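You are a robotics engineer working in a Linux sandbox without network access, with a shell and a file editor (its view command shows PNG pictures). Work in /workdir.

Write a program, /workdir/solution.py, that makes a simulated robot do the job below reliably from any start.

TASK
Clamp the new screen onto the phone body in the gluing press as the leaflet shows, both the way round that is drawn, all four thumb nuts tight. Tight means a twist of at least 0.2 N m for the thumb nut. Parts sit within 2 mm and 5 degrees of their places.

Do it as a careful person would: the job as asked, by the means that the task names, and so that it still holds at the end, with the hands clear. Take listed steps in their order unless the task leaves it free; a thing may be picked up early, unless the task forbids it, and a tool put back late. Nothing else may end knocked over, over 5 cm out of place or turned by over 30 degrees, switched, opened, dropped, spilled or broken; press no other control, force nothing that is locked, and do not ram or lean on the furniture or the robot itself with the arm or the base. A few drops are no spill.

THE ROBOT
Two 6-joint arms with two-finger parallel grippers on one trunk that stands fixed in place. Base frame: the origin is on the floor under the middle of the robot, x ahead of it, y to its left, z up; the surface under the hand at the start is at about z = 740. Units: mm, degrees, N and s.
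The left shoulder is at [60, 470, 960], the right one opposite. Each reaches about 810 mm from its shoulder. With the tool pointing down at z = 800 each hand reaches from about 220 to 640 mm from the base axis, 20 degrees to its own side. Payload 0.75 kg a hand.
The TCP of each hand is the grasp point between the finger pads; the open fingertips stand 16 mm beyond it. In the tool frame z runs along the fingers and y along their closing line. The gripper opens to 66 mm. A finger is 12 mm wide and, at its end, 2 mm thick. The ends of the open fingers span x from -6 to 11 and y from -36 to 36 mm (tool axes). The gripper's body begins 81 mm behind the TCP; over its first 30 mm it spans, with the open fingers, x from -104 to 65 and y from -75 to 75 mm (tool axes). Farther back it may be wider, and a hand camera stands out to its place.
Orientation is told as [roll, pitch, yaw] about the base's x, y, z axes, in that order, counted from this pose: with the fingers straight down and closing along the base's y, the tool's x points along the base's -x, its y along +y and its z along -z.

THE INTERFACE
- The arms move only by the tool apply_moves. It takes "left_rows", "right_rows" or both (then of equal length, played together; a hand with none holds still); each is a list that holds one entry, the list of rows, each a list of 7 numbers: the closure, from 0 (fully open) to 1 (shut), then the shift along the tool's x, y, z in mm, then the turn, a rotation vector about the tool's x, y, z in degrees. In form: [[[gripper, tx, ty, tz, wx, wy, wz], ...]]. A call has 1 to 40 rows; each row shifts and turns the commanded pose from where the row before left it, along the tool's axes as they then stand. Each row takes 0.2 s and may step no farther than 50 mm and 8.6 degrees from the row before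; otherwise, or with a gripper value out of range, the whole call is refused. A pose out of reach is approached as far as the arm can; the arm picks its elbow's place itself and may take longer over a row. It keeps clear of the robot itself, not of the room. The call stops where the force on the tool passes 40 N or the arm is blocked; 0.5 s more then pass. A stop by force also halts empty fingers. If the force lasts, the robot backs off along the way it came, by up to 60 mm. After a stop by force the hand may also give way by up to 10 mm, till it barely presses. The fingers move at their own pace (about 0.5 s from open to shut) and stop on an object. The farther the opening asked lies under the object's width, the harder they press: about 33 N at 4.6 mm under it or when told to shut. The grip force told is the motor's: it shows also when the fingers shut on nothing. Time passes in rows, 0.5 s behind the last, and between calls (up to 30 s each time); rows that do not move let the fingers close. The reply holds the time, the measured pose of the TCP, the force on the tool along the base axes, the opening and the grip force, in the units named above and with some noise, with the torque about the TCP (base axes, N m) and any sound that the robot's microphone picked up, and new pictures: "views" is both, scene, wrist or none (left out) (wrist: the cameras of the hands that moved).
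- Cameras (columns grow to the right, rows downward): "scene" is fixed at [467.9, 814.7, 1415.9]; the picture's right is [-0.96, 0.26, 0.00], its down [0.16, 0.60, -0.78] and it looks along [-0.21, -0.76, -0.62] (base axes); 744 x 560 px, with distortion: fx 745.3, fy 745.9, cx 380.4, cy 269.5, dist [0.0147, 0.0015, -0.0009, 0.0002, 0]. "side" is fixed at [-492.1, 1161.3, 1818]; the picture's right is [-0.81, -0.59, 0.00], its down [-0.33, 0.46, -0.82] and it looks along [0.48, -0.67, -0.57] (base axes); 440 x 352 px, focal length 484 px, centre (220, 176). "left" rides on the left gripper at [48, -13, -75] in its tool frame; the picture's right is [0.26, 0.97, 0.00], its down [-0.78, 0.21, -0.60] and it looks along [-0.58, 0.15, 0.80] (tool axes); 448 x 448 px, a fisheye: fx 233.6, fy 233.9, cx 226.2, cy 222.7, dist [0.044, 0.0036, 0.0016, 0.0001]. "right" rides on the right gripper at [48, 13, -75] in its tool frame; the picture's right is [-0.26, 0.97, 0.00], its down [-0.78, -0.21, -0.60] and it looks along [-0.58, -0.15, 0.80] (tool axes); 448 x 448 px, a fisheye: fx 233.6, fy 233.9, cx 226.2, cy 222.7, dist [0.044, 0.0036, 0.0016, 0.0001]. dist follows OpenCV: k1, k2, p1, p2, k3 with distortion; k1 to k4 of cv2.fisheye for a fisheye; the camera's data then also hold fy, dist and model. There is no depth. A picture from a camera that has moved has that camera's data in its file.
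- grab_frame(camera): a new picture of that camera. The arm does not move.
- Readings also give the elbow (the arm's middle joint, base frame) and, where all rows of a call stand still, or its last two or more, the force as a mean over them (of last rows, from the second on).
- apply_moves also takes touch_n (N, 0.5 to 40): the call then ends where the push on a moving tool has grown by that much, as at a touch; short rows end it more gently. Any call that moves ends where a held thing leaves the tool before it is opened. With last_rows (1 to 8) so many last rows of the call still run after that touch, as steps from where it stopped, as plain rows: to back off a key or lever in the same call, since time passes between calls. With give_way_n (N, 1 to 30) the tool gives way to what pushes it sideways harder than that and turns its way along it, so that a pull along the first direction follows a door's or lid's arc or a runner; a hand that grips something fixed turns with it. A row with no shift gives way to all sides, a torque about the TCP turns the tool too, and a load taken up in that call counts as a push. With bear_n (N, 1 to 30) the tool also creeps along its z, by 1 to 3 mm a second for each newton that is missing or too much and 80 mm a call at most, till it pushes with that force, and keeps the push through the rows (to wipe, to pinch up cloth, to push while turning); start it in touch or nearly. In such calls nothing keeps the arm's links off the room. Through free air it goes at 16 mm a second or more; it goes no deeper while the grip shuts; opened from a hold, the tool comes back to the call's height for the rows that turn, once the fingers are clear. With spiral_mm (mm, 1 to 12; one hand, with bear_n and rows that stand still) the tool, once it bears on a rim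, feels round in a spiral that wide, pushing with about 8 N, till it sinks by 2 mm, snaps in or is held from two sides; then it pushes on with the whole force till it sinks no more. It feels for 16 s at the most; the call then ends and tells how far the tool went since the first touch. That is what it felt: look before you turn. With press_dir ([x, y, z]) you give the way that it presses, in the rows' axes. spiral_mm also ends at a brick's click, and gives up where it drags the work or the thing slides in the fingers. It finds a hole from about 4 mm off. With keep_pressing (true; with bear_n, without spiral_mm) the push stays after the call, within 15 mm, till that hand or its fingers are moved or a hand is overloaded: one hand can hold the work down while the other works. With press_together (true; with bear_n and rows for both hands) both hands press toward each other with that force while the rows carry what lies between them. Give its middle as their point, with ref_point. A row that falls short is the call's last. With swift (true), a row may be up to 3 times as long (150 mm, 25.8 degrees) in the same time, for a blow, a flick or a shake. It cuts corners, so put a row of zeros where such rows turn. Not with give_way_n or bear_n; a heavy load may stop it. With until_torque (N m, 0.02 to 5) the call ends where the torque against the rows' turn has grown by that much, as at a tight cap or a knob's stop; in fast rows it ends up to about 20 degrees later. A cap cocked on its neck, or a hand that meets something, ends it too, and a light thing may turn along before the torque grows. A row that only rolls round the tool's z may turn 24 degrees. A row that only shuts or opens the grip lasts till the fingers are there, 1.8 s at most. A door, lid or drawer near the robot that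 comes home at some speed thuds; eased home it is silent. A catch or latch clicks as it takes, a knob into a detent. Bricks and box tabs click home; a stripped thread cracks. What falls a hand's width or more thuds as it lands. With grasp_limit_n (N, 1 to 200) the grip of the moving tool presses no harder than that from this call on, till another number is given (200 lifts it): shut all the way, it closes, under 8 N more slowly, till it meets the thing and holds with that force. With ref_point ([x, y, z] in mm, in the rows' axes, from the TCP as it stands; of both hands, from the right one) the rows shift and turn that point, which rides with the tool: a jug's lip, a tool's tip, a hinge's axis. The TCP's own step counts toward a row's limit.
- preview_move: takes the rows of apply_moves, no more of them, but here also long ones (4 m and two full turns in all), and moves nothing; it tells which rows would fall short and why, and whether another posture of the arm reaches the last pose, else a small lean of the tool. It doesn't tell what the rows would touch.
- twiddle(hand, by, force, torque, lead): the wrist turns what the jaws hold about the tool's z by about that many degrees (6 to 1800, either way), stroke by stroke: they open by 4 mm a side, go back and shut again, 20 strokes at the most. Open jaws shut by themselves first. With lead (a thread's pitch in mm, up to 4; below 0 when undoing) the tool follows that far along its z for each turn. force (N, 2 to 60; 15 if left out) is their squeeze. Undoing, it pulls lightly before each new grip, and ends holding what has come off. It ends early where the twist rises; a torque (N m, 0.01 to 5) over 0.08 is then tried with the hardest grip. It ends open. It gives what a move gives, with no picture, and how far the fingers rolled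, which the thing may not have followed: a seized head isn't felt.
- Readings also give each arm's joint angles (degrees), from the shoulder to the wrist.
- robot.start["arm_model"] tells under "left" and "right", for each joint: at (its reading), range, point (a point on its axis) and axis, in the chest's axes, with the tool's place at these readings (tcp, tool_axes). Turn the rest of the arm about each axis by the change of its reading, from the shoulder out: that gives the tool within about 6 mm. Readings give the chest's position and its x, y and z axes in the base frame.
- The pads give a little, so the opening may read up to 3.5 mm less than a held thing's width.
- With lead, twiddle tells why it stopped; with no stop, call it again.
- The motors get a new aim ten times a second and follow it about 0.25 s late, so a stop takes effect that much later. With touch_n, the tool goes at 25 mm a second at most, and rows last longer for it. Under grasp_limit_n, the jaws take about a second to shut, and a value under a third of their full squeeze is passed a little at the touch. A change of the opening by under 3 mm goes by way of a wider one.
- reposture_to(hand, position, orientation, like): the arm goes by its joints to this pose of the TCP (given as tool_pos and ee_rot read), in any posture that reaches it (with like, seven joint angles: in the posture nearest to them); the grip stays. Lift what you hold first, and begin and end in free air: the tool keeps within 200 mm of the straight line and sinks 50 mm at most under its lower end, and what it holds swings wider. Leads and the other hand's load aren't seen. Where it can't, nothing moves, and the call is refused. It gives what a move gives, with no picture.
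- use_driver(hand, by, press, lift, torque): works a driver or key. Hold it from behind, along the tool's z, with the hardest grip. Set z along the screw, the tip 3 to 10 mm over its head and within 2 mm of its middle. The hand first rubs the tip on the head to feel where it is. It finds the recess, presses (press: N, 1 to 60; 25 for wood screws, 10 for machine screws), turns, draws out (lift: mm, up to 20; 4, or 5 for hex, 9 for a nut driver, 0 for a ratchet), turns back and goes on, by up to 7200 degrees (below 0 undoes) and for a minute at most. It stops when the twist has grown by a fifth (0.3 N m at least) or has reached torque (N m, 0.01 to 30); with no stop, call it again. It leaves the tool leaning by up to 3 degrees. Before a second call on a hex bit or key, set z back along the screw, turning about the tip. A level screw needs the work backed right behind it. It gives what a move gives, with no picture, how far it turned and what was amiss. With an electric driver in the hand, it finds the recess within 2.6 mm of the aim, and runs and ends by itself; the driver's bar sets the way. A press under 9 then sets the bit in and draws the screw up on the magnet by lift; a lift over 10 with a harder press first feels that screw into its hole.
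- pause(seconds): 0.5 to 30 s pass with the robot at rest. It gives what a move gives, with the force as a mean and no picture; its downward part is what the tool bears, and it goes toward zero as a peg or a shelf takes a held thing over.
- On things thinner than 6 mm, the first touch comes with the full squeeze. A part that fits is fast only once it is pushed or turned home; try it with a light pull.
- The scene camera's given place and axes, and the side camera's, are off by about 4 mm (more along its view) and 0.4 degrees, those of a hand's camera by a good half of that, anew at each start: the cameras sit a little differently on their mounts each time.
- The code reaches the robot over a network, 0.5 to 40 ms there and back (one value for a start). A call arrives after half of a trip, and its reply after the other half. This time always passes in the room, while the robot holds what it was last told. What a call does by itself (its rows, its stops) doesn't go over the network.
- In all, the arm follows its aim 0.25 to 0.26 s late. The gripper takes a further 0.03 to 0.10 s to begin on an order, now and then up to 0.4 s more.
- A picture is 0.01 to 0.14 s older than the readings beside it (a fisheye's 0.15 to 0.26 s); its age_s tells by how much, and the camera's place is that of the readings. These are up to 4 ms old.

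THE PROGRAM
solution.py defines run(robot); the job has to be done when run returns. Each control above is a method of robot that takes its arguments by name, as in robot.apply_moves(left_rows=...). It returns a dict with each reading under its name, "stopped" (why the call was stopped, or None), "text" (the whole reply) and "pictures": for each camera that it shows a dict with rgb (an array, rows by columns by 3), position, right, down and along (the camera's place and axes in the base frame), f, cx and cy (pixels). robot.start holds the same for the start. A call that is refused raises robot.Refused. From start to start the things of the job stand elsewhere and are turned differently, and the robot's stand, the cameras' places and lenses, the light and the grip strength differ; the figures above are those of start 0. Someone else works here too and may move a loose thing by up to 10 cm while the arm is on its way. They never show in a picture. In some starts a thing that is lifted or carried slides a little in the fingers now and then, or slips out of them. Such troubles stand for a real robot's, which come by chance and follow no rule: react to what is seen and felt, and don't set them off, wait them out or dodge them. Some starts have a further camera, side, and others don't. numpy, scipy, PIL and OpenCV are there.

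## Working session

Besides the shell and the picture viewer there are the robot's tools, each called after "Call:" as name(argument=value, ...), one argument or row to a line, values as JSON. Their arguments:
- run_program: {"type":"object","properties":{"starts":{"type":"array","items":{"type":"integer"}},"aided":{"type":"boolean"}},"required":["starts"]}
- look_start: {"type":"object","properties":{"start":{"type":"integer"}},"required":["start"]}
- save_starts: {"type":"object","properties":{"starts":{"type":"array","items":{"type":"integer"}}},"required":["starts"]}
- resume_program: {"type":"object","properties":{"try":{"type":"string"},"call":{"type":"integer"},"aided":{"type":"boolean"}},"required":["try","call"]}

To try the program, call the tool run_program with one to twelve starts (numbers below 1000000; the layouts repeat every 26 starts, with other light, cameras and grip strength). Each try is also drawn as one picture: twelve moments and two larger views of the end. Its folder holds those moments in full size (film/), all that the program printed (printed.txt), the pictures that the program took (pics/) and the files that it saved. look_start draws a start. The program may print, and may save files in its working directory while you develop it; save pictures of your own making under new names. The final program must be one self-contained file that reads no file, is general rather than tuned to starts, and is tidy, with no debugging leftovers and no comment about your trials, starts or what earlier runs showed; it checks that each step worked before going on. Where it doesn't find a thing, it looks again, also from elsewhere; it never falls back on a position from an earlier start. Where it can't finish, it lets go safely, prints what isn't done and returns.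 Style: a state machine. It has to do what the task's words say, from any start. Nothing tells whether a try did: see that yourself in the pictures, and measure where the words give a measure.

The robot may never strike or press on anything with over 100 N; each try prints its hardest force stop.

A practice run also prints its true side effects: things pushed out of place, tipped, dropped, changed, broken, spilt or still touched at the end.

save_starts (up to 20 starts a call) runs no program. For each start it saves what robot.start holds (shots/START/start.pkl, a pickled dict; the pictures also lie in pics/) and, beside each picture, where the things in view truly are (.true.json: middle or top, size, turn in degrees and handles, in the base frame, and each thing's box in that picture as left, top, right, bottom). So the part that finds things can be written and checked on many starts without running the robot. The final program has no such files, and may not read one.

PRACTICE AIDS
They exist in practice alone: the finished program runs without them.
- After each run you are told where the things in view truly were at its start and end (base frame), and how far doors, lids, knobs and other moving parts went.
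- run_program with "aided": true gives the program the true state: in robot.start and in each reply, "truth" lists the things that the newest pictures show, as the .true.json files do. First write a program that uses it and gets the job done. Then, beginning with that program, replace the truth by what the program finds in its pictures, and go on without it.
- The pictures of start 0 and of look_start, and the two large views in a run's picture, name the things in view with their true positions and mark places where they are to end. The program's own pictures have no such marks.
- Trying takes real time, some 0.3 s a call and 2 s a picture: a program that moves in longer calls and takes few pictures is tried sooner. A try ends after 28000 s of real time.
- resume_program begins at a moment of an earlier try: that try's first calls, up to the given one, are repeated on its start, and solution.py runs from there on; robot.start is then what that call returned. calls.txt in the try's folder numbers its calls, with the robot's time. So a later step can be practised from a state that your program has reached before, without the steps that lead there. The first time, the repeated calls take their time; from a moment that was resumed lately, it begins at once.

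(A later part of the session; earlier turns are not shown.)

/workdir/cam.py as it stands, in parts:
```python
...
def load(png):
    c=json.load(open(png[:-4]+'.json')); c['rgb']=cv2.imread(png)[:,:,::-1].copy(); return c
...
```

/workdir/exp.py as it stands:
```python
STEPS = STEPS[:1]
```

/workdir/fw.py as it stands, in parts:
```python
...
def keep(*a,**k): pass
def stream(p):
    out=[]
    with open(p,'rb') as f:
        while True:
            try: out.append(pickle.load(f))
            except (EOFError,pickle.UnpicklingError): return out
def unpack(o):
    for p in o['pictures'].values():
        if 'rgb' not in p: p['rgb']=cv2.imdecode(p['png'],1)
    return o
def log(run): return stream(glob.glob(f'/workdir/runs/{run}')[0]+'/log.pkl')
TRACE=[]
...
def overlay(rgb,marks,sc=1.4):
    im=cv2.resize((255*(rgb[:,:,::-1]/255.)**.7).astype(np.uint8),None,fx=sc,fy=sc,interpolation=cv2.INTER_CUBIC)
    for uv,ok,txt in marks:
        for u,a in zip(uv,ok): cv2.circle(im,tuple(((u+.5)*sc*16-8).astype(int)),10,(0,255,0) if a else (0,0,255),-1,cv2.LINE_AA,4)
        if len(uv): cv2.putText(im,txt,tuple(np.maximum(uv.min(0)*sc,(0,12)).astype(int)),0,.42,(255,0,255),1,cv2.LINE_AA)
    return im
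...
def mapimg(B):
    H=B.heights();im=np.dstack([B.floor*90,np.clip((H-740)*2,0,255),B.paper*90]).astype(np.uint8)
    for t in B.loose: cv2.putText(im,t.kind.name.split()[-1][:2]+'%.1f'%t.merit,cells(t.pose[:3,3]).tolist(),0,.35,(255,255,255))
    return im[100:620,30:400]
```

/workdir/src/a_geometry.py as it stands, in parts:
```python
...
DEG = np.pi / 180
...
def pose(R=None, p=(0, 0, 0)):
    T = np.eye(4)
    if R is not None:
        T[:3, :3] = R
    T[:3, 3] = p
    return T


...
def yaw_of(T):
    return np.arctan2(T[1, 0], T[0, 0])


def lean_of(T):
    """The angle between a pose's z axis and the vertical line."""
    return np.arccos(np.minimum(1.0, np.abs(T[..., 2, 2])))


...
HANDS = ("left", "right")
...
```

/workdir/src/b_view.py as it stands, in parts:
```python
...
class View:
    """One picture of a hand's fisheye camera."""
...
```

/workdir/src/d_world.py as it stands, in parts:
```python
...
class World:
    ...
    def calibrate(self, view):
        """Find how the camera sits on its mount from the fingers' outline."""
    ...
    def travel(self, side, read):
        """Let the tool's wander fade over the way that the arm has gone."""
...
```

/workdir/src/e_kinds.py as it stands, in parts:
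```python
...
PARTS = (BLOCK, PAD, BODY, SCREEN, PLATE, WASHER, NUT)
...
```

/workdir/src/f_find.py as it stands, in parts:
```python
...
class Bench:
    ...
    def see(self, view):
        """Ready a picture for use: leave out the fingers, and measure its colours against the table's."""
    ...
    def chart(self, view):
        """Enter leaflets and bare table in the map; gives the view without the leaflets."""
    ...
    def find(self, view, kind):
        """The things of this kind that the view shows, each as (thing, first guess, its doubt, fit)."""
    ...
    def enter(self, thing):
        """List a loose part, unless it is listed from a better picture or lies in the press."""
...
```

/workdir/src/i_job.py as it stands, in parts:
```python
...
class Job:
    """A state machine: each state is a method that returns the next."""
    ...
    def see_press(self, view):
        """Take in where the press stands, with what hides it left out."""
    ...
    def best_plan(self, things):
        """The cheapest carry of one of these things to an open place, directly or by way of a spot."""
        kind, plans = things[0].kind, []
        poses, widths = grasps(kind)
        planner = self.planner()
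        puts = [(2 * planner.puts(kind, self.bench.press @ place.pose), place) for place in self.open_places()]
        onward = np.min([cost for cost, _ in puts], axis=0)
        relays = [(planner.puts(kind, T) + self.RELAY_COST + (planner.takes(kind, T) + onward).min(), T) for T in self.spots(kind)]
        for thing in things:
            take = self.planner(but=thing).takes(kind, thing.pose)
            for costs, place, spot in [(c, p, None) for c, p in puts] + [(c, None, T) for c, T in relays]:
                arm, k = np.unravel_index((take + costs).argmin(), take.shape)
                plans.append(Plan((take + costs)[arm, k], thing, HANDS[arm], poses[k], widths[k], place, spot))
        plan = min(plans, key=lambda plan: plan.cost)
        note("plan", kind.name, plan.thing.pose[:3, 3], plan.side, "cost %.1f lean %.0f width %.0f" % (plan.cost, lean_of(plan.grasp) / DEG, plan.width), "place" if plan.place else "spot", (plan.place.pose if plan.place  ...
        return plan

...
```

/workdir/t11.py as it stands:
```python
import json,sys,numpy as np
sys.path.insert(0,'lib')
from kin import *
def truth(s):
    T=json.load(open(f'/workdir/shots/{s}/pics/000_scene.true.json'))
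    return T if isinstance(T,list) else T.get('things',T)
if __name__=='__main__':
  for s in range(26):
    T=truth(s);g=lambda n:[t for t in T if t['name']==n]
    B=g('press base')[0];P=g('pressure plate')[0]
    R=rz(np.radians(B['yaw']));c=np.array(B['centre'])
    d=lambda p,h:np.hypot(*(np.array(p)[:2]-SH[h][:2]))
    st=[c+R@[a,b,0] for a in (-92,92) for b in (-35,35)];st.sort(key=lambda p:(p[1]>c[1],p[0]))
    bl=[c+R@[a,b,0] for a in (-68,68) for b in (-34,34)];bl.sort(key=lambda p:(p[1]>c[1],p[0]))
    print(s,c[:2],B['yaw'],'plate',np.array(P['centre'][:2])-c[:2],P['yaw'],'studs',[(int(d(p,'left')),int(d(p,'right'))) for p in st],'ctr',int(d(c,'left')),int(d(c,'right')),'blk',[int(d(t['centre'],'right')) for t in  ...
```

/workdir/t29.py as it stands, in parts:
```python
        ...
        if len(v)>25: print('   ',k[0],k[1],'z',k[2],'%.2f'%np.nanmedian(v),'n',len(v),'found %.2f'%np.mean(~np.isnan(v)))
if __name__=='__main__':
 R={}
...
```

```bash
cd /workdir; cat runs/008_start16/notes.txt | cut -c1-220
```

```text
0 0s STATE begin
2 2s STATE survey
5 12s    follow press 0.89 86 [ 0.3  -1.19 -0.75 -0.07  0.15 -0.07]
6 16s    follow press 0.93 205 [-0.04 -0.35 -0.05 -0.15 -0.02  0.03]
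8 25s    follow press 0.97 237 [-1.81  3.79 -2.6   0.19 -0.08 -0.29]
9 34s    follow press 0.99 70 [ 0.14 -0.53 -1.24 -0.1  -0.37  0.28]
10 39s    follow press 0.96 79 [-1.28  1.82  1.09 -0.13  0.13 -0.25]
10 39s loose [('block', [360.0, -148.0, 744.0], np.float64(1.7)), ('block', [407.0, -137.0, 742.0], np.float64(1.6)), ('block', [292.0, -164.0, 743.0], np.float64(1.6)), ('block', [491.0, -267.0, 742.0], np.float64(1.6))
10 39s STATE choose
10 39s plan corner block [ 291.83 -163.65  743.42] right cost 0.1 lean 0 width 13 place [ 63.4 -29.4]
10 39s STATE approach
11 45s    found off by [ 5.12  2.53 -0.77] lean 0
11 45s plan corner block [ 296.95 -161.12  742.65] right cost 0.1 lean 0 width 13 place [ 63.4 -29.4]
11 45s STATE grasp
12 47s    follow corner block 0.93 167 [ 0.59 -0.04  0.14  0.13  0.21 -0.01]
13 48s    aim 0 [-0.04  1.82  0.    0.51 -0.36  0.32] height 5.4
14 49s    aim 1 [-1.21  0.13  0.    0.22 -0.11 -0.08] height 5.9
15 50s    aim 2 [ 0.1   0.41  0.    0.42 -0.33 -0.28] height 5.7
15 50s    lower: left 5.7 pushed 0.0 [-1.63 -1.88]
16 51s    lower: left 1.0 pushed -1.5 [-0.41 -0.35]
17 52s    lower: left 0.1 pushed 0.2 [-0.52 -0.35]
18 53s    gripped 12.10 [-0.02  0.63 -0.22 -0.37 -0.15 -0.38]
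19 54s    hold corner block 0.98 133 [-0.53  0.58  0.9  -0.19  0.09  0.73]
19 54s STATE insert
20 58s    hold corner block 0.88 119 [-0.   -0.02 -0.25  0.2  -0.33 -0.09]
20 58s    follow press 0.91 153 [ 0.02  0.85 -0.45  0.09 -0.09  0.03]
21 59s    hold corner block 0.65 88 [ 0.01 -0.    0.14 -0.34  0.42 -0.05]
21 59s    follow press 0.91 147 [ 0.04 -0.09 -0.54  0.04  0.04 -0.02]
21 59s    aim 0 [ 1.37  3.01  0.    0.49 -0.29 -0.24] height 6.6
22 60s    aim 1 [ 0.49 -0.3   0.   -0.03  0.13 -0.19] height 5.9
22 60s    lower: left 9.9 pushed 0.0 [-0.77 -1.81]
23 61s    lower: left 4.7 pushed -1.0 [-0.91 -1.73]
24 62s    lower: left 0.0 pushed -2.0 [-0.13 -1.15]
24 62s    lower: left 7.5 pushed 0.0 [-0.13 -1.15]
25 63s    lower: left 3.8 pushed 0.2 [ 0.6 -0.6]
26 64s    lower: left 2.7 pushed 1.8 [ 0.5 -0.5]
27 65s    lower: left 2.7 pushed -0.2 [ 0.37 -0.5 ]
28 66s    lower: left 2.6 pushed 1.3 [ 0.29 -0.59]
29 67s    lower: left 2.3 pushed 2.1 [ 0.11 -0.83]
30 68s    lower: left 2.3 pushed 3.5 [ 0.11 -0.83]
31 69s    lower: left 2.2 pushed 4.6 [ 0.13 -0.92]
31 69s    seated [ 0.13 -0.92  0.77  0.16 -0.05  0.13]
33 72s STATE check
33 72s    follow press 0.88 162 [-0.01  0.12  0.33  0.06  0.02  0.02]
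33 72s    check corner block 0.90 162 [ 0.23 -0.39 -1.1   1.18  0.33 -0.83]
33 72s STATE choose
33 72s plan corner block [ 490.5  -266.72  742.  ] right cost 0.6 lean 7 width 29 place [63.4 29.4]
33 72s STATE approach
34 75s STATE choose
34 75s plan corner block [ 359.95 -148.32  743.81] right cost 0.9 lean 7 width 29 place [63.4 29.4]
34 75s STATE approach
35 80s    found off by [ 3.33  4.37 -0.77] lean 0
35 80s plan corner block [ 363.27 -143.95  743.04] right cost 0.9 lean 7 width 29 place [63.4 29.4]
35 80s STATE grasp
36 82s    follow corner block 0.79 149 [-0.17  0.22  0.18  0.01 -0.15  0.04]
37 83s    aim 0 [-1.06  0.54 -0.    0.41 -0.34  0.17] height 10.7
37 83s    lower: left 10.7 pushed 0.0 [-4.44 -2.69]
38 84s    lower: left 6.7 pushed 0.2 [-2.84 -1.01]
39 85s    lower: left 2.9 pushed -0.7 [-2.05 -0.25]
40 86s    lower: left -0.7 pushed -1.8 [-0.32  1.15]
41 87s    gripped 28.00 [-0.39  1.14  0.7   0.57 -0.45  0.14]
42 88s    hold corner block 1.00 117 [-0.21  0.73 -0.57  0.65 -4.05 -0.69]
42 88s STATE insert
43 93s    hold corner block 0.97 114 [ 0.19  0.03 -0.02  0.52 -0.69 -0.18]
43 93s    follow press 0.79 120 [-0.89  0.28 -0.86  0.02 -0.13  0.03]
44 94s    hold corner block 0.77 90 [ 0.16 -0.03  0.17 -0.25  0.03 -0.03]
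44 94s    follow press 0.83 131 [-0.14 -0.12  0.1  -0.12 -0.01  0.  ]
44 94s    aim 0 [ 1.49  1.4   0.    0.31 -0.46 -0.06] height 5.8
45 96s    aim 1 [ 0.6   0.71  0.    0.12 -0.25  0.09] height 3.4
46 96s    aim 2 [-0.84 -0.44  0.    0.05 -0.17  0.01] height 3.8
47 98s    aim 3 [ 2.32  0.59  0.    0.49 -0.77 -0.11] height 3.4
48 98s    aim 4 [ 1.77  1.75  0.    0.75 -0.64 -0.29] height 2.8
49 99s    aim 5 [ 0.54  1.31  0.    0.58 -0.34 -0.13] height 2.8
50 100s    aim 6 [-0.43 -0.29  0.    0.06  0.14 -0.16] height 0.6
50 100s    lower: left 4.6 pushed 0.0 [-0.57 -0.41]
51 101s    lower: left 1.5 pushed -0.0 [ 0.51 -0.16]
52 102s    lower: left 1.1 pushed 0.8 [ 0.49 -0.17]
53 103s    lower: left 0.4 pushed 0.9 [ 0.37 -0.27]
53 103s    lower: left 7.9 pushed 0.0 [ 0.37 -0.27]
54 104s    lower: left 4.8 pushed 2.0 [ 0.55 -0.11]
55 105s    lower: left 4.6 pushed 4.9 [ 0.52 -0.11]
55 105s    seated [ 0.52 -0.11 -1.62  0.1  -0.13  0.49]
57 107s STATE check
57 107s    follow press 0.82 189 [-0.05 -0.04 -0.11 -0.    0.05 -0.02]
57 107s    check corner block 0.85 122 [-0.25 -0.4  -0.09  0.82 -1.4  -0.14]
57 107s STATE choose
57 107s plan corner block [ 406.7  -136.56  742.  ] left cost 10.7 lean 33 width 29 place [-63.4  29.4]
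57 107s STATE approach
60 122s STATE choose
60 122s STATE survey
61 131s    follow press 0.93 237 [-0.16  0.71  1.17  0.23  0.    0.2 ]
62 139s    follow press 0.95 93 [ 0.31 -1.85 -0.91 -0.17  0.09 -0.19]
63 144s    follow press 0.95 164 [ 0.64  1.04  0.67  0.08 -0.1  -0.  ]
65 153s    follow press 0.96 254 [ 0.6  -1.11  0.23 -0.21  0.   -0.35]
66 161s    follow press 0.96 149 [-0.88 -2.09 -0.55 -0.15 -0.07  0.3 ]
67 165s    follow press 1.00 96 [-0.34  0.65  0.41  0.05  0.06 -0.05]
67 165s loose [('block', [417.0, -130.0, 742.0], np.float64(1.6)), ('block', [493.0, -266.0, 742.0], np.float64(1.5))]
67 165s STATE choose
67 165s plan corner block [ 492.64 -265.79  742.  ] right cost 4.6 lean 21 width 13 place [-63.4 -29.4]
67 165s STATE approach
68 173s STATE choose
68 173s plan corner block [ 416.56 -129.65  742.  ] right cost 13.1 lean 39 width 13 place [-63.4  29.4]
68 173s STATE approach
69 177s STATE choose
69 177s STATE survey
71 186s    follow press 0.91 181 [ 1.71  1.87 -1.38 -0.52 -0.4  -0.27]
72 191s    follow press 0.91 111 [-0.19 -0.59 -0.44 -0.17 -0.03 -0.05]
73 196s    follow press 0.87 181 [ 0.03  0.23  0.08 -0.05 -0.05 -0.09]
75 206s    follow press 0.93 198 [-0.35 -0.58  0.34 -0.01  0.12  0.12]
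76 211s    follow press 0.00 0 [0. 0. 0. 0. 0. 0.]
77 215s    follow press 0.98 64 [ 1.29  1.34 -1.55  0.11 -0.26 -0.15]
77 215s loose [('block', [495.0, -264.0, 742.0], np.float64(1.6)), ('block', [414.0, -130.0, 743.0], np.float64(1.3))]
77 215s STATE choose
77 215s plan corner block [ 414.24 -130.34  743.35] right cost 4.6 lean 21 width 13 place [-63.4 -29.4]
77 215s STATE approach
78 220s    found off by [0.07 0.16 1.8 ] lean 0
78 220s plan corner block [ 414.31 -130.19  745.15] right cost 13.1 lean 39 width 13 place [-63.4  29.4]
78 220s STATE grasp
79 228s    follow corner block 0.68 98 [-0.12  1.   -1.12 -0.44 -0.51 -0.14]
80 229s    aim 0 [ 2.29  2.53  0.    0.72 -0.68  0.  ] height 6.3
81 230s    aim 1 [ 0.36  0.3   0.    0.06  0.1  -0.07] height 4.4
81 230s    lower: left 4.4 pushed 0.0 [-1.23 -0.51]
82 231s    lower: left -1.5 pushed -3.0 [0.29 0.49]
83 232s    gripped 11.80 [ 0.54  0.19  1.46 -0.    0.01  0.01]
84 233s    hold corner block 0.57 40 [ 0.48  0.38  2.44 -0.47 -0.15 -0.53]
84 233s STATE insert
85 237s    hold corner block 0.58 49 [-0.33 -2.66 -1.64  0.49 -1.34 -1.21]
85 237s    follow press 0.86 132 [-1.19  0.28  0.35  0.22  0.1   0.12]
86 238s    hold corner block 0.69 51 [ 0.58  1.84  1.4  -0.52 -0.15  0.15]
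86 238s    follow press 0.85 129 [ 0.18  0.26 -0.06  0.12 -0.1   0.  ]
86 238s    aim 0 [ 4.48  3.82 -0.    1.39 -0.27  0.65] height 14.3
87 239s    aim 1 [-5.75 -2.5   0.   -1.04  2.32  1.01] height 16.8
88 240s    aim 2 [-0.64 -2.22  0.   -1.18  0.9   0.75] height 13.9
89 241s    aim 3 [ 0.42 -0.31  0.   -0.8   0.49  0.52] height 14.0
89 241s    lower: left 18.0 pushed 0.0 [-2.09 -2.69]
90 242s    lower: left 15.8 pushed 17.9 [-2.39 -2.49]
90 242s    stuck on the gate [ -2.39  -2.49 -11.78  -1.58   1.56   0.52]
91 242s    hold corner block 0.78 49 [-0.45  0.48 -1.2  -3.81  1.28  1.54]
91 242s    follow press 0.82 120 [-0.08 -0.19 -0.03  0.1  -0.01 -0.  ]
91 242s    seen [ -2.22  -2.96 -10.58   2.13  -0.01  -1.02]
93 244s    hold corner block 0.81 52 [ 0.04 -0.2   0.03 -0.07 -0.5   0.35]
93 244s    follow press 0.78 123 [-0.21  0.22 -0.13  0.14  0.    0.  ]
93 244s    aim 0 [ 0.86  1.41  0.    0.18 -0.01  0.04] height 14.4
94 245s    aim 1 [-0.69 -0.8  -0.   -0.35 -0.1   0.5 ] height 15.8
95 246s    aim 2 [-0.09 -0.55 -0.   -0.29 -0.22  0.46] height 15.4
95 246s    lower: left 19.4 pushed 0.0 [-2.87 -3.14]
96 247s    lower: left 15.7 pushed -1.1 [-2.16 -2.6 ]
97 248s    lower: left 11.9 pushed 2.5 [-0.79 -1.44]
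98 249s    lower: left 8.3 pushed 2.6 [-0.55 -0.21]
99 250s    lower: left 6.1 pushed -1.1 [-0.57 -0.39]
100 251s    lower: left 3.0 pushed -0.3 [ 0.43 -0.03]
101 252s    lower: left 2.5 pushed 0.4 [ 0.22 -0.26]
102 253s    lower: left 1.7 pushed 0.0 [ 0.21 -0.46]
103 254s    lower: left 1.2 pushed 0.8 [ 0.17 -0.58]
104 255s    lower: left -1.6 pushed -3.4 [ 0.16 -0.77]
104 255s    lower: left 5.9 pushed 0.0 [ 0.16 -0.77]
105 256s    lower: left 4.0 pushed 1.1 [ 0.15 -0.57]
106 257s    lower: left 3.5 pushed 2.0 [ 0.17 -0.58]
107 258s    lower: left 3.7 pushed 5.1 [ 0.05 -0.67]
107 258s    seated [ 0.05 -0.67 -0.71 -0.37 -0.53  0.5 ]
109 261s STATE check
109 261s    follow press 0.84 129 [-0.02 -0.18 -0.03  0.02 -0.1   0.  ]
109 261s    check corner block 0.82 124 [-0.06  0.67 -0.18  0.05 -0.66 -0.88]
109 261s STATE choose
109 261s plan corner block [ 495.18 -264.07  742.  ] right cost 4.6 lean 21 width 13 place [-63.4 -29.4]
109 261s STATE approach
110 264s STATE choose
110 264s STATE survey
112 274s    follow press 0.93 236 [-0.39 -1.14 -0.29 -0.06 -0.01  0.2 ]
113 281s    follow press 0.87 173 [ 0.   -0.18 -0.06 -0.03 -0.01 -0.1 ]
114 289s    follow press 0.95 205 [-0.38  0.29 -0.09  0.01  0.11  0.09]
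116 300s    follow press 0.95 212 [ 0.26 -0.18  0.06 -0.24  0.11 -0.02]
117 307s    follow press 1.00 68 [-0.5  -1.81 -0.15 -0.15  0.02  0.2 ]
118 310s    follow press 1.00 19 [ 0.43  1.43 -0.76  0.11 -0.12 -0.15]
118 310s loose [('block', [491.0, -264.0, 742.0], np.float64(1.6))]
118 310s STATE choose
118 310s plan corner block [ 491.14 -263.51  742.  ] right cost 4.6 lean 21 width 13 place [-63.4 -29.4]
118 310s STATE approach
119 319s STATE choose
119 319s STATE survey
121 328s    follow press 0.96 205 [ 1.37  0.61 -0.38 -0.09 -0.24 -0.09]
122 335s    follow press 1.00 50 [ 0.08 -1.1  -0.95 -0.15  0.07 -0.1 ]
123 339s    follow press 0.95 159 [ 0.09 -0.38 -0.11  0.    0.04 -0.1 ]
125 350s    follow press 0.98 182 [-0.16 -0.6  -0.25 -0.19  0.1  -0.06]
126 358s    follow press 0.97 56 [ 0.55 -0.49 -0.9  -0.18 -0.07 -0.06]
127 363s    follow press 0.99 134 [-0.2   0.06 -0.33 -0.02 -0.09  0.05]
127 363s loose [('block', [497.0, -267.0, 742.0], np.float64(1.5))]
127 363s STATE choose
127 363s plan corner block [ 497.21 -267.39  742.  ] right cost 4.6 lean 21 width 13 place [-63.4 -29.4]
127 363s STATE approach
128 373s STATE choose
128 373s STATE survey
```

View /workdir/runs/008_start16/film.png

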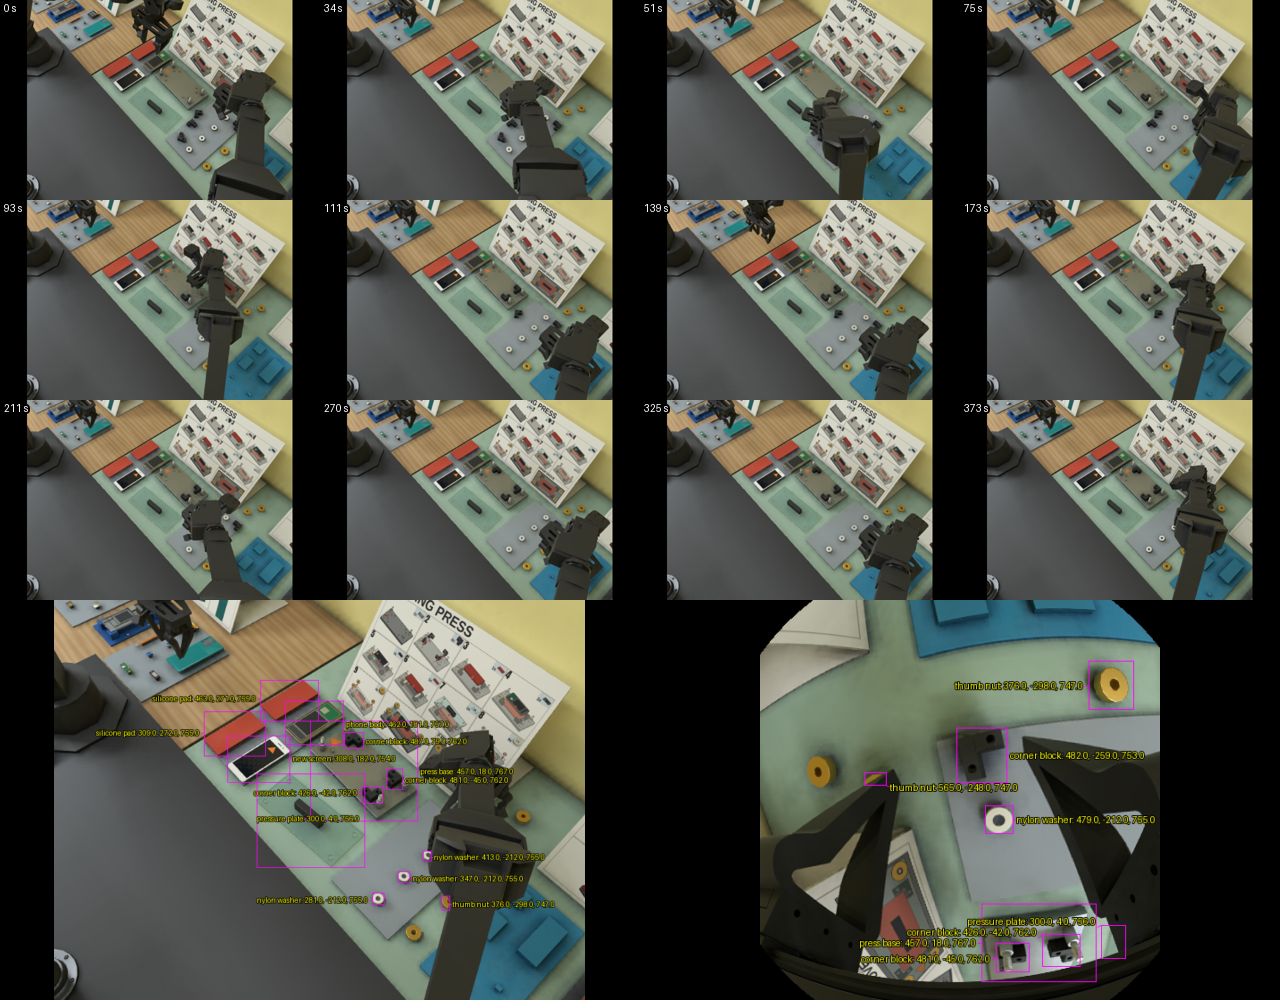

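```bash
cd /workdir; cat mont.py; cat > show.py <<'E'
# show.py run n n n ... [-z]: pictures at these calls with the fits traced there
exec(open('fw.py').read())
args=[a for a in sys.argv[1:] if not a.startswith('-')]
run=args[0];L=log(run);K=stream(glob.glob(f'runs/{run}')[0]+'/keep.pkl') if glob.glob(f'runs/{run}/keep.pkl') else []
ims=[]
for n in map(int,args[1:]):
    o=unpack(L[n])
    for side,p in o['pictures'].items():
        if side not in HANDS:
            ims.append(cv2.resize(p['rgb'][:,:,::-1],(627,627)));continue
        marks=[(*d['marks'],'%s %.2f %s'%(d['what'],d['share'],'%.2f'%d['extra'] if d['what']=='find' else '')) for t,k,d in K if k==n and t=='trace' and d['side']==side and '-n' not in sys.argv]
        if '-z' in sys.argv:
            im=overlay(p['rgb'],marks,3)[3*90:3*299,3*120:3*329].copy()
        else: im=overlay(p['rgb'],marks)
        cv2.putText(im,str(n),(5,20),0,.7,(0,255,255),2);ims.append(im)
c=3 if len(ims)>4 else 2 if len(ims)>1 else 1
while len(ims)%c: ims.append(ims[0]*0)
cv2.imwrite('v/s.png',np.vstack([np.hstack(ims[i:i+c]) for i in range(0,len(ims),c)]))
E
python show.py 008_start16 34 60 68 69 78 84; grep -v "lower:\|aim \|follow press" runs/008_start21/notes.txt | cut -c1-170 | head -70
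```

```text
import cv2,numpy as np
def mont(ims,cols,out,labels=None):
    h=max(i.shape[0] for i in ims); w=max(i.shape[1] for i in ims)
    rows=(len(ims)+cols-1)//cols
    M=np.zeros((rows*h,cols*w,3),np.uint8)
    for k,i in enumerate(ims):
        i=i.copy()
        if i.ndim==2: i=cv2.cvtColor(i,cv2.COLOR_GRAY2BGR)
        if labels: cv2.putText(i,str(labels[k]),(4,16),0,0.55,(0,255,255),2)
        M[(k//cols)*h:(k//cols)*h+i.shape[0],(k%cols)*w:(k%cols)*w+i.shape[1]]=i
    cv2.imwrite(out,M)
0 0s STATE begin
2 2s STATE survey
10 38s loose [('block', [415.0, -102.0, 742.0], np.float64(1.7)), ('block', [420.0, -223.0, 742.0], np.float64(1.7)), ('block', [598.0, -247.0, 742.0], np.float64(1.6)), 
10 38s STATE choose
10 38s plan corner block [ 414.51 -102.37  742.3 ] right cost 0.1 lean 0 width 29 place [ 63.4 -29.4]
10 38s STATE approach
11 43s    found off by [4.68 6.46 0.03] lean 0
11 43s plan corner block [419.19 -95.9  742.34] right cost 0.1 lean 0 width 29 place [ 63.4 -29.4]
11 43s STATE grasp
12 46s    follow corner block 0.99 187 [-0.52  0.12  0.13  0.01  0.13  0.01]
16 49s    gripped 28.20 [-1.34  0.25  0.53  0.03 -0.24 -0.4 ]
17 51s    hold corner block 0.94 103 [-0.35  0.08  2.14  1.15  1.52  0.27]
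17 51s STATE insert
18 55s    hold corner block 0.95 104 [-0.09  0.06  0.17 -0.03  0.76 -0.36]
19 57s    hold corner block 0.92 99 [-0.09  0.04  0.04  0.1   0.54 -0.3 ]
25 62s    seated [ 0.98 -0.89 -3.44 -0.2   0.21  0.04]
27 65s STATE check
27 65s    check corner block 0.94 165 [ 0.85 -0.92 -0.21  1.29  0.1  -0.06]
27 65s STATE choose
27 65s plan corner block [285.21 -97.57 742.79] left cost 1.1 lean 7 width 13 place [-63.4 -29.4]
27 65s STATE approach
29 74s    found off by [-1.79 -0.99  1.76] lean 0
29 74s plan corner block [283.42 -98.56 744.55] left cost 1.1 lean 7 width 13 place [-63.4 -29.4]
29 74s STATE grasp
30 76s    follow corner block 0.67 121 [-0.17 -0.33 -0.51  0.04 -0.17  0.08]
35 80s    gripped 12.00 [-0.54 -0.2   1.64 -0.06  0.35  0.05]
36 82s    hold corner block 0.88 120 [-0.21 -0.35  2.96  0.33  0.32 -0.31]
36 82s STATE insert
37 89s    hold corner block 0.82 112 [-0.04 -0.03 -0.04 -0.08 -0.22  0.15]
38 91s    hold corner block 0.77 105 [ 0.02  0.01  0.17 -0.36  0.15  0.06]
46 98s    stuck on the gate [ 1.35 -1.7   0.68  0.13  0.16 -0.09]
47 98s    hold corner block 0.71 97 [ 0.01  0.03 -0.01  0.15 -0.17  0.  ]
47 98s    seen [ 1.34 -1.69  0.8  -0.02  0.1  -0.04]
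49 100s    hold corner block 0.74 101 [-0.03 -0.05 -0.11 -0.03  0.02 -0.02]
63 114s    seated [ 0.83 -0.61  0.09 -0.68 -0.49  0.22]
65 116s STATE check
65 116s    check corner block 0.77 141 [ 0.36  0.5  -0.7  -0.08 -1.22  0.43]
65 116s STATE choose
65 116s plan corner block [ 420.02 -222.97  742.  ] right cost 1.5 lean 7 width 29 place [63.4 29.4]
65 116s STATE approach
67 123s    found off by [-4.38  0.35  1.76] lean 0
67 123s plan corner block [ 415.64 -222.62  743.76] right cost 1.5 lean 7 width 29 place [63.4 29.4]
67 123s STATE grasp
68 124s    follow corner block 0.95 178 [-0.34 -0.22 -0.28 -0.1  -0.1  -0.09]
74 130s    gripped 28.40 [-0.89 -1.24  0.92 -0.45  0.41 -0.25]
75 131s    hold corner block 0.94 121 [-0.38 -0.02  1.15 -0.1   0.65 -0.24]
75 131s STATE insert
76 137s    hold corner block 0.84 112 [ 0.65 -0.19 -2.57 -0.85 -4.31 -0.06]
77 138s    hold corner block 0.72 96 [-0.02  0.04  0.2   0.11 -0.07  0.04]
84 145s    seated [ 0.73  0.65 -3.86 -0.03 -0.28  0.01]
86 147s STATE check
86 147s    check corner block 0.66 123 [ 0.7  -0.55 -0.54  0.01  0.24  0.33]
86 147s STATE choose
86 147s plan corner block [ 598.17 -246.66  742.  ] left cost inf lean 0 width 29 place [-63.4  29.4]
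86 147s STATE survey
94 182s loose [('block', [597.0, -250.0, 742.0], np.float64(1.6))]
94 182s STATE choose
94 182s plan corner block [ 596.7  -249.51  742.  ] left cost inf lean 0 width 29 place [-63.4  29.4]
94 182s STATE survey
102 223s loose [('block', [595.0, -246.0, 742.0], np.float64(1.6))]
102 223s STATE choose
102 223s plan corner block [ 595.36 -246.    742.  ] left cost inf lean 0 width 29 place [-63.4  29.4]
102 223s STATE survey
110 261s loose [('block', [594.0, -246.0, 742.0], np.float64(1.6))]
110 261s STATE choose
110 261s plan corner block [ 593.67 -246.39  742.  ] left cost inf lean 0 width 29 place [-63.4  29.4]
110 261s STATE survey
118 300s loose [('block', [597.0, -249.0, 742.0], np.float64(1.5))]
118 300s STATE choose
118 300s plan corner block [ 596.72 -248.67  742.  ] left cost inf lean 0 width 29 place [-63.4  29.4]
```

View /workdir/v/s.png

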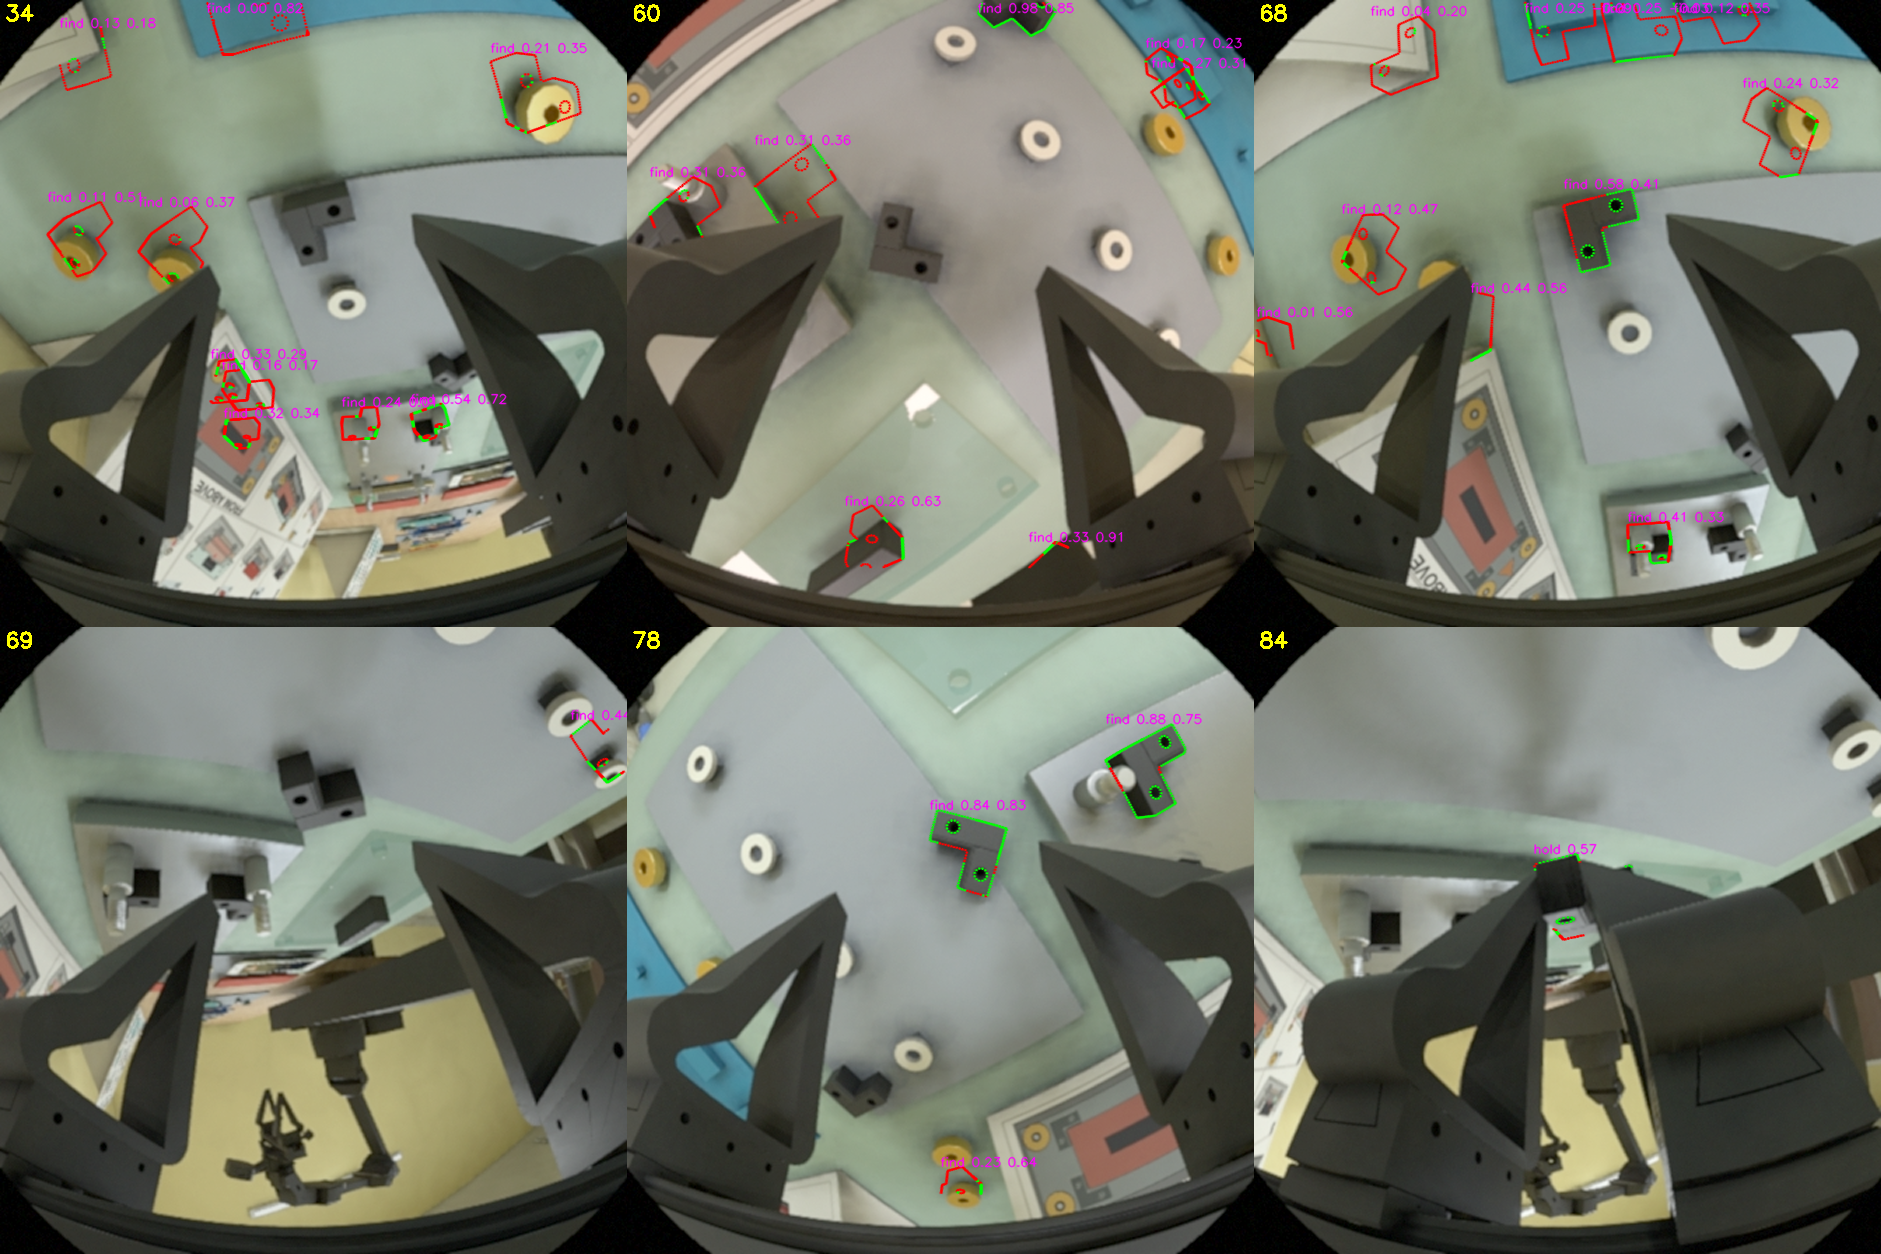

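```bash
cd /workdir; python t11.py | cut -c1-200; python - <<'E'
import pickle
o=pickle.load(open('shots/0/start.pkl','rb'))
for j in o['arm_model']['right']['joints'] if 'joints' in o['arm_model']['right'] else o['arm_model']['right'].items(): print(j)
E
```

```text
0 [470.  66.] -87.0 plate [-182.    9.] -78.0 studs [(626, 583), (668, 633), (485, 727), (538, 768)] ctr 575 674 blk [545, 515, 423, 506] nut [461, 454] wash 520
1 [492.   5.] -92.0 plate [-162.   -5.] -85.0 studs [(681, 550), (725, 600), (546, 694), (600, 735)] ctr 634 642 blk [445, 518, 398, 610] nut [296, 335] wash 535
2 [490. 118.] -97.0 plate [-157.    5.] -87.0 studs [(583, 631), (637, 669), (480, 795), (544, 825)] ctr 555 728 blk [382, 552, 532, 663] nut [498, 510] wash 590
3 [465.  22.] -87.0 plate [-198.  -10.] -88.0 studs [(658, 546), (698, 599), (511, 687), (561, 729)] ctr 603 637 blk [297, 415, 343, 500] nut [578, 524] wash 492
4 [500.  18.] -72.0 plate [-166.   13.] -92.0 studs [(701, 584), (728, 648), (532, 679), (568, 735)] ctr 630 657 blk [329, 503, 581, 613] nut [383, 451] wash 535
5 [523.  61.] -88.0 plate [-151.    0.] -99.0 studs [(661, 614), (707, 667), (530, 752), (586, 796)] ctr 617 704 blk [405, 496, 610, 598] nut [339, 660] wash 561
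6 [464. -36.] -87.0 plate [-177.   -2.] -92.0 studs [(706, 505), (743, 561), (552, 638), (598, 683)] ctr 647 592 blk [410, 547, 437, 400] nut [347, 459] wash 469
7 [508. 125.] -84.0 plate [-157.  -27.] -92.0 studs [(610, 654), (655, 706), (478, 793), (535, 836)] ctr 565 744 blk [492, 507, 609, 645] nut [529, 371] wash 590
8 [438. 117.] 92.0 plate [-135.    3.] -90.0 studs [(564, 603), (608, 647), (429, 758), (485, 794)] ctr 517 698 blk [434, 647, 523, 615] nut [335, 550] wash 554
9 [523. 175.] -94.0 plate [-175.  -17.] -104.0 studs [(570, 697), (626, 738), (478, 857), (544, 890)] ctr 548 793 blk [525, 554, 619, 679] nut [420, 544] wash 621
10 [505.  15.] -90.0 plate [-169.   -5.] -95.0 studs [(683, 567), (727, 620), (547, 707), (601, 750)] ctr 636 658 blk [385, 291, 643, 562] nut [346, 699] wash 535
11 [470.  58.] -87.0 plate [-171.   -2.] -90.0 studs [(632, 576), (674, 627), (490, 720), (543, 761)] ctr 581 668 blk [486, 466, 490, 545] nut [333, 399] wash 520
12 [484. -29.] -89.0 plate [-141.   10.] -93.0 studs [(708, 523), (748, 578), (562, 658), (611, 702)] ctr 654 611 blk [356, 467, 553, 292] nut [584, 436] wash 508
13 [463. 121.] -94.0 plate [-163.  -19.] -87.0 studs [(568, 618), (618, 658), (452, 780), (514, 812)] ctr 533 715 blk [347, 473, 552, 576] nut [480, 392] wash 551
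14 [566.   7.] -88.0 plate [-142.   25.] -91.0 studs [(730, 610), (776, 667), (597, 735), (652, 783)] ctr 685 695 blk [480, 645, 494, 612] nut [515, 398] wash 579
15 [500. -23.] -88.0 plate [-158.  -15.] -92.0 studs [(714, 540), (754, 596), (568, 671), (618, 717)] ctr 660 627 blk [415, 365, 466, 564] nut [603, 362] wash 513
16 [457.  18.] -93.0 plate [-157.  -14.] -85.0 studs [(649, 534), (692, 581), (512, 687), (567, 724)] ctr 601 629 blk [388, 440, 487, 471] nut [359, 551] wash 492
17 [507.  75.] -87.0 plate [-153.   -5.] -104.0 studs [(642, 614), (687, 666), (508, 754), (564, 797)] ctr 596 704 blk [388, 470, 529, 563] nut [441, 479] wash 557
18 [488.  20.] -88.0 plate [-144.    2.] -99.0 studs [(672, 560), (713, 613), (530, 699), (581, 742)] ctr 621 650 blk [392, 462, 518, 569] nut [383, 457] wash 535
19 [458.  71.] -86.0 plate [-147.   -4.] -95.0 studs [(616, 579), (656, 630), (472, 724), (524, 765)] ctr 563 671 blk [414, 302, 544, 408] nut [494, 336] wash 520
20 [492. -36.] -89.0 plate [-169.    2.] -91.0 studs [(719, 524), (759, 580), (572, 657), (622, 702)] ctr 665 612 blk [361, 490, 373, 452] nut [323, 409] wash 513
21 [434.  59.] -93.0 plate [-157.   15.] -92.0 studs [(602, 551), (646, 593), (467, 711), (523, 744)] ctr 555 647 blk [431, 425, 511, 567] nut [472, 331] wash 520
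22 [453.  64.] -76.0 plate [-157.  -13.] -88.0 studs [(631, 579), (662, 638), (468, 701), (508, 750)] ctr 565 663 blk [305, 635, 533, 570] nut [413, 452] wash 520
23 [493. 121.] -98.0 plate [-154.   -8.] -89.0 studs [(581, 635), (636, 672), (482, 800), (547, 830)] ctr 556 732 blk [477, 519, 647, 399] nut [474, 630] wash 590
24 [431. 118.] -90.0 plate [-161.  -26.] -88.0 studs [(556, 599), (601, 640), (424, 758), (482, 791)] ctr 511 695 blk [467, 369, 490, 557] nut [392, 674] wash 549
25 [478.  25.] -87.0 plate [-139.    0.] -83.0 studs [(663, 558), (704, 611), (518, 696), (569, 739)] ctr 610 647 blk [314, 454, 512, 594] nut [494, 368] wash 534
('at', [42.5, 14.45, 0.0, 80.75, 0.02, 85.75, 42.19])
('range', [[-175.0, 175.0], [-104.0, 70.0], [0.0, 0.0], [2.0, 178.0], [-175.0, 175.0], [-105.0, 126.0], [-175.0, 175.0]])
('point', [[60.0, -470.0, -48.1], [60.0, -470.0, 0.0], [60.0, -470.0, 0.0], [157.7, -380.5, 275.6], [304.6, -245.9, 257.5], [378.0, -178.6, 248.4], [376.7, -179.8, 143.7]])
('axis', [[0.0, 0.0, 1.0], [-0.6756, 0.7373, 0.0], [0.0, 0.0, 0.0], [-0.6756, 0.7373, 0.0], [0.7343, 0.6728, -0.0907], [-0.6755, 0.7373, 0.0003], [-0.0125, -0.011, -0.9999]])
('slides', [False, False, False, False, False, False, False])
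('tcp', [375.6, -180.8, 48.7])
('tool_axes', [[-0.9999, -0.0046, 0.0117], [-0.0047, 0.9999, -0.0109], [-0.0117, -0.011, -0.9999]])
```

```bash
cd /workdir; cat t25.py; python t25.py | cut -c1-200
```

```text
exec(open('fw.py').read())
from t11 import truth
for s in range(26):
    T=truth(s);g=lambda n:[t for t in T if t['name']==n]
    B=g('press base')[0];P=g('pressure plate')[0]
    R=rz(np.radians(B['yaw']));c=np.array(B['centre'])
    tab=g('phone body')[0]['yaw']
    d=lambda p,h:np.hypot(*(np.array(p)[:2]-SHOULDER[h][:2]))
    def worst(dx,lean=0):
        cc=c-[dx,0,0]
        st=[min(d(cc+R@[a,b,0],h) for h in HANDS) for a in (-92,92) for b in (-34.3,34.3)]
        bl=[min(d(cc+R@[a,b,0]+[0,lean*(1 if h=='left' else -1),0],h) for h in HANDS) for a in (-70,70) for b in (-28,28)]
        return max(st),max(bl),d(cc+[0,lean,0],'left')
    need=lambda k,lean:next((x for x in range(0,250,2) if worst(x,lean)[k]<=596),999)
    ns=sorted([c+R@[a,b,0] for a in (-92,92) for b in (-34.3,34.3)],key=lambda p:p[0]+0*p[1]);ns=sorted([p for p in ns if (p-c)[0]<0],key=lambda p:p[1])
    print(s,c[:2],B['yaw'],'tab',wrap(tab,180),'plate',np.array(P['centre'][:2])-c[:2],'drag stud',need(0,0),'blk',need(1,0),need(1,35),need(1,68),'ctr',need(2,0),need(2,35),need(2,68),'near R',int(d(ns[0],'right')),int(d(ns[0],'left')),'near L',int(d(ns[-1],'left')),'body',int(d(g('phone body')[0]['centre'],'left')))
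0 [470.  66.] -87.0 tab 3.0 plate [-182.    9.] drag stud 54 blk 74 32 0 ctr 0 0 0 near R 583 626 near L 485 body 445
1 [492.   5.] -92.0 tab 0.0 plate [-162.   -5.] drag stud 6 blk 20 0 0 ctr 60 20 0 near R 550 681 near L 546 body 528
2 [490. 118.] -97.0 tab 1.0 plate [-157.    5.] drag stud 60 blk 32 0 0 ctr 0 0 0 near R 631 583 near L 481 body 468
3 [465.  22.] -87.0 tab 0.0 plate [-198.  -10.] drag stud 4 blk 18 0 0 ctr 12 0 0 near R 547 659 near L 511 body 492
4 [500.  18.] -72.0 tab 0.0 plate [-166.   13.] drag stud 70 blk 76 44 16 ctr 52 16 0 near R 584 701 near L 533 body 534
5 [523.  61.] -88.0 tab 3.0 plate [-151.    0.] drag stud 100 blk 118 78 48 ctr 30 0 0 near R 615 662 near L 531 body 499
6 [464. -36.] -87.0 tab 3.0 plate [-177.   -2.] drag stud 4 blk 22 0 0 ctr 90 40 0 near R 506 707 near L 553 body 533
7 [508. 125.] -84.0 tab 2.0 plate [-157.  -27.] drag stud 84 blk 54 22 0 ctr 0 0 0 near R 655 610 near L 479 body 470
8 [438. 117.] 92.0 tab -1.0 plate [-135.    3.] drag stud 18 blk 0 0 0 ctr 0 0 0 near R 603 565 near L 429 body 431
9 [523. 175.] -94.0 tab 0.0 plate [-175.  -17.] drag stud 40 blk 18 0 0 ctr 0 0 0 near R 697 571 near L 479 body 470
10 [505.  15.] -90.0 tab -4.0 plate [-169.   -5.] drag stud 32 blk 46 14 0 ctr 62 24 0 near R 568 684 near L 548 body 526
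11 [470.  58.] -87.0 tab 0.0 plate [-171.   -2.] drag stud 46 blk 64 24 0 ctr 0 0 0 near R 577 632 near L 491 body 455
12 [484. -29.] -89.0 tab 0.0 plate [-141.   10.] drag stud 22 blk 38 4 0 ctr 100 50 14 near R 523 709 near L 562 body 562
13 [463. 121.] -94.0 tab 0.0 plate [-163.  -19.] drag stud 34 blk 4 0 0 ctr 0 0 0 near R 618 568 near L 453 body 442
14 [566.   7.] -88.0 tab 1.0 plate [-142.   25.] drag stud 90 blk 102 72 48 ctr 132 92 60 near R 610 731 near L 598 body 564
15 [500. -23.] -88.0 tab -1.0 plate [-158.  -15.] drag stud 30 blk 46 14 0 ctr 106 60 24 near R 540 714 near L 569 body 563
16 [457.  18.] -93.0 tab -1.0 plate [-157.  -14.] drag stud 0 blk 0 0 0 ctr 10 0 0 near R 535 649 near L 513 body 495
17 [507.  75.] -87.0 tab 1.0 plate [-153.   -5.] drag stud 102 blk 104 66 34 ctr 2 0 0 near R 614 642 near L 509 body 499
18 [488.  20.] -88.0 tab 3.0 plate [-144.    2.] drag stud 24 blk 38 6 0 ctr 38 2 0 near R 561 672 near L 530 body 520
19 [458.  71.] -86.0 tab 1.0 plate [-147.   -4.] drag stud 50 blk 62 22 0 ctr 0 0 0 near R 580 616 near L 472 body 462
20 [492. -36.] -89.0 tab -3.0 plate [-169.    2.] drag stud 36 blk 52 18 0 ctr 118 68 28 near R 525 719 near L 573 body 568
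21 [434.  59.] -93.0 tab -2.0 plate [-157.   15.] drag stud 0 blk 18 0 0 ctr 0 0 0 near R 552 602 near L 468 body 459
22 [453.  64.] -76.0 tab 3.0 plate [-157.  -13.] drag stud 62 blk 68 28 0 ctr 0 0 0 near R 579 632 near L 468 body 445
23 [493. 121.] -98.0 tab 0.0 plate [-154.   -8.] drag stud 58 blk 32 0 0 ctr 0 0 0 near R 635 581 near L 483 body 488
24 [431. 118.] -90.0 tab 4.0 plate [-161.  -26.] drag stud 8 blk 0 0 0 ctr 0 0 0 near R 599 557 near L 425 body 443
25 [478.  25.] -87.0 tab 0.0 plate [-139.    0.] drag stud 20 blk 34 2 0 ctr 22 0 0 near R 558 664 near L 519 body 534
```

```bash
cd /workdir; cat > replay.py <<'E'
# rebuild the Job's state from a run's first survey
exec(open('fw.py').read())
class R: pass
def resurvey(run,upto=11):
    L=log(run);r=R();r.start=unpack(L[0]);J=Job(r);W=J.world;B=J.bench
    for h in HANDS: B.calibrated[h]=W.calibrate(View(h,unpack(L[0])))
    for o in L[1:upto]:
        for h in HANDS:
            if h in o['pictures']:
                v=View(h,unpack(o));W.travel(h,v.read);v=B.see(v);J.see_press(v);v=B.chart(v)
                for kind in PARTS:
                    for e in B.find(v,kind): B.enter(e[0])
    wanted = [place.kind for step in STEPS for place in step]
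    ranked = sorted(B.loose, key=lambda thing: -thing.merit)
    B.loose = [thing for kind in PARTS for thing in [t for t in ranked if t.kind is kind][:wanted.count(kind)]]
    return J,L
if __name__=='__main__':
    J,L=resurvey(sys.argv[1])
    for t in J.bench.loose: print(t.kind.name,t.pose[:3,3],'%.0f'%(yaw_of(t.pose)/DEG),'lean %.0f'%(lean_of(t.pose)/DEG),'%.2f'%t.merit)
    m=cv2.resize(mapimg(J.bench),None,fx=1.7,fy=1.7)
    ims=[cv2.resize(unpack(o)['pictures']['right']['rgb'][:,:,::-1],(442,442)) for o in L[9:11]]
    cv2.imwrite('v/s.png',np.hstack([m[:884],np.vstack(ims)]))
E
python replay.py 008_start21
```

```text
corner block [ 414.51 -102.37  742.3 ] 90 lean 0 1.71
corner block [ 420.02 -222.97  742.  ] 15 lean 0 1.68
corner block [ 598.17 -246.66  742.  ] -91 lean 0 1.58
corner block [285.21 -97.57 742.79] -90 lean 0 1.58
silicone pad [306.12 335.49 753.49] -2 lean 0 1.71
silicone pad [462.89 331.44 751.78] 178 lean 1 1.61
phone body [455.87 239.94 755.54] 178 lean 1 1.35
screen [302.94 244.98 754.51] 178 lean 1 1.71
pressure plate [277.98  73.86 741.33] 88 lean 0 1.66
washer [ 285.  -159.9  752.7] -0 lean 0 1.58
washer [ 421.23 -157.54  750.08] -0 lean 0 1.56
washer [ 487.9  -160.11  748.7 ] 0 lean 0 1.49
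washer [ 352.84 -165.79  748.38] 0 lean 0 1.49
thumb nut [ 478.01 -222.83  741.  ] 1 lean 44 1.71
thumb nut [ 367.26 -255.51  741.  ] -0 lean 0 1.68
thumb nut [ 274.35 -212.05  741.61] -0 lean 0 1.66
thumb nut [ 499.76 -126.14  742.23] -0 lean 0 1.62
```

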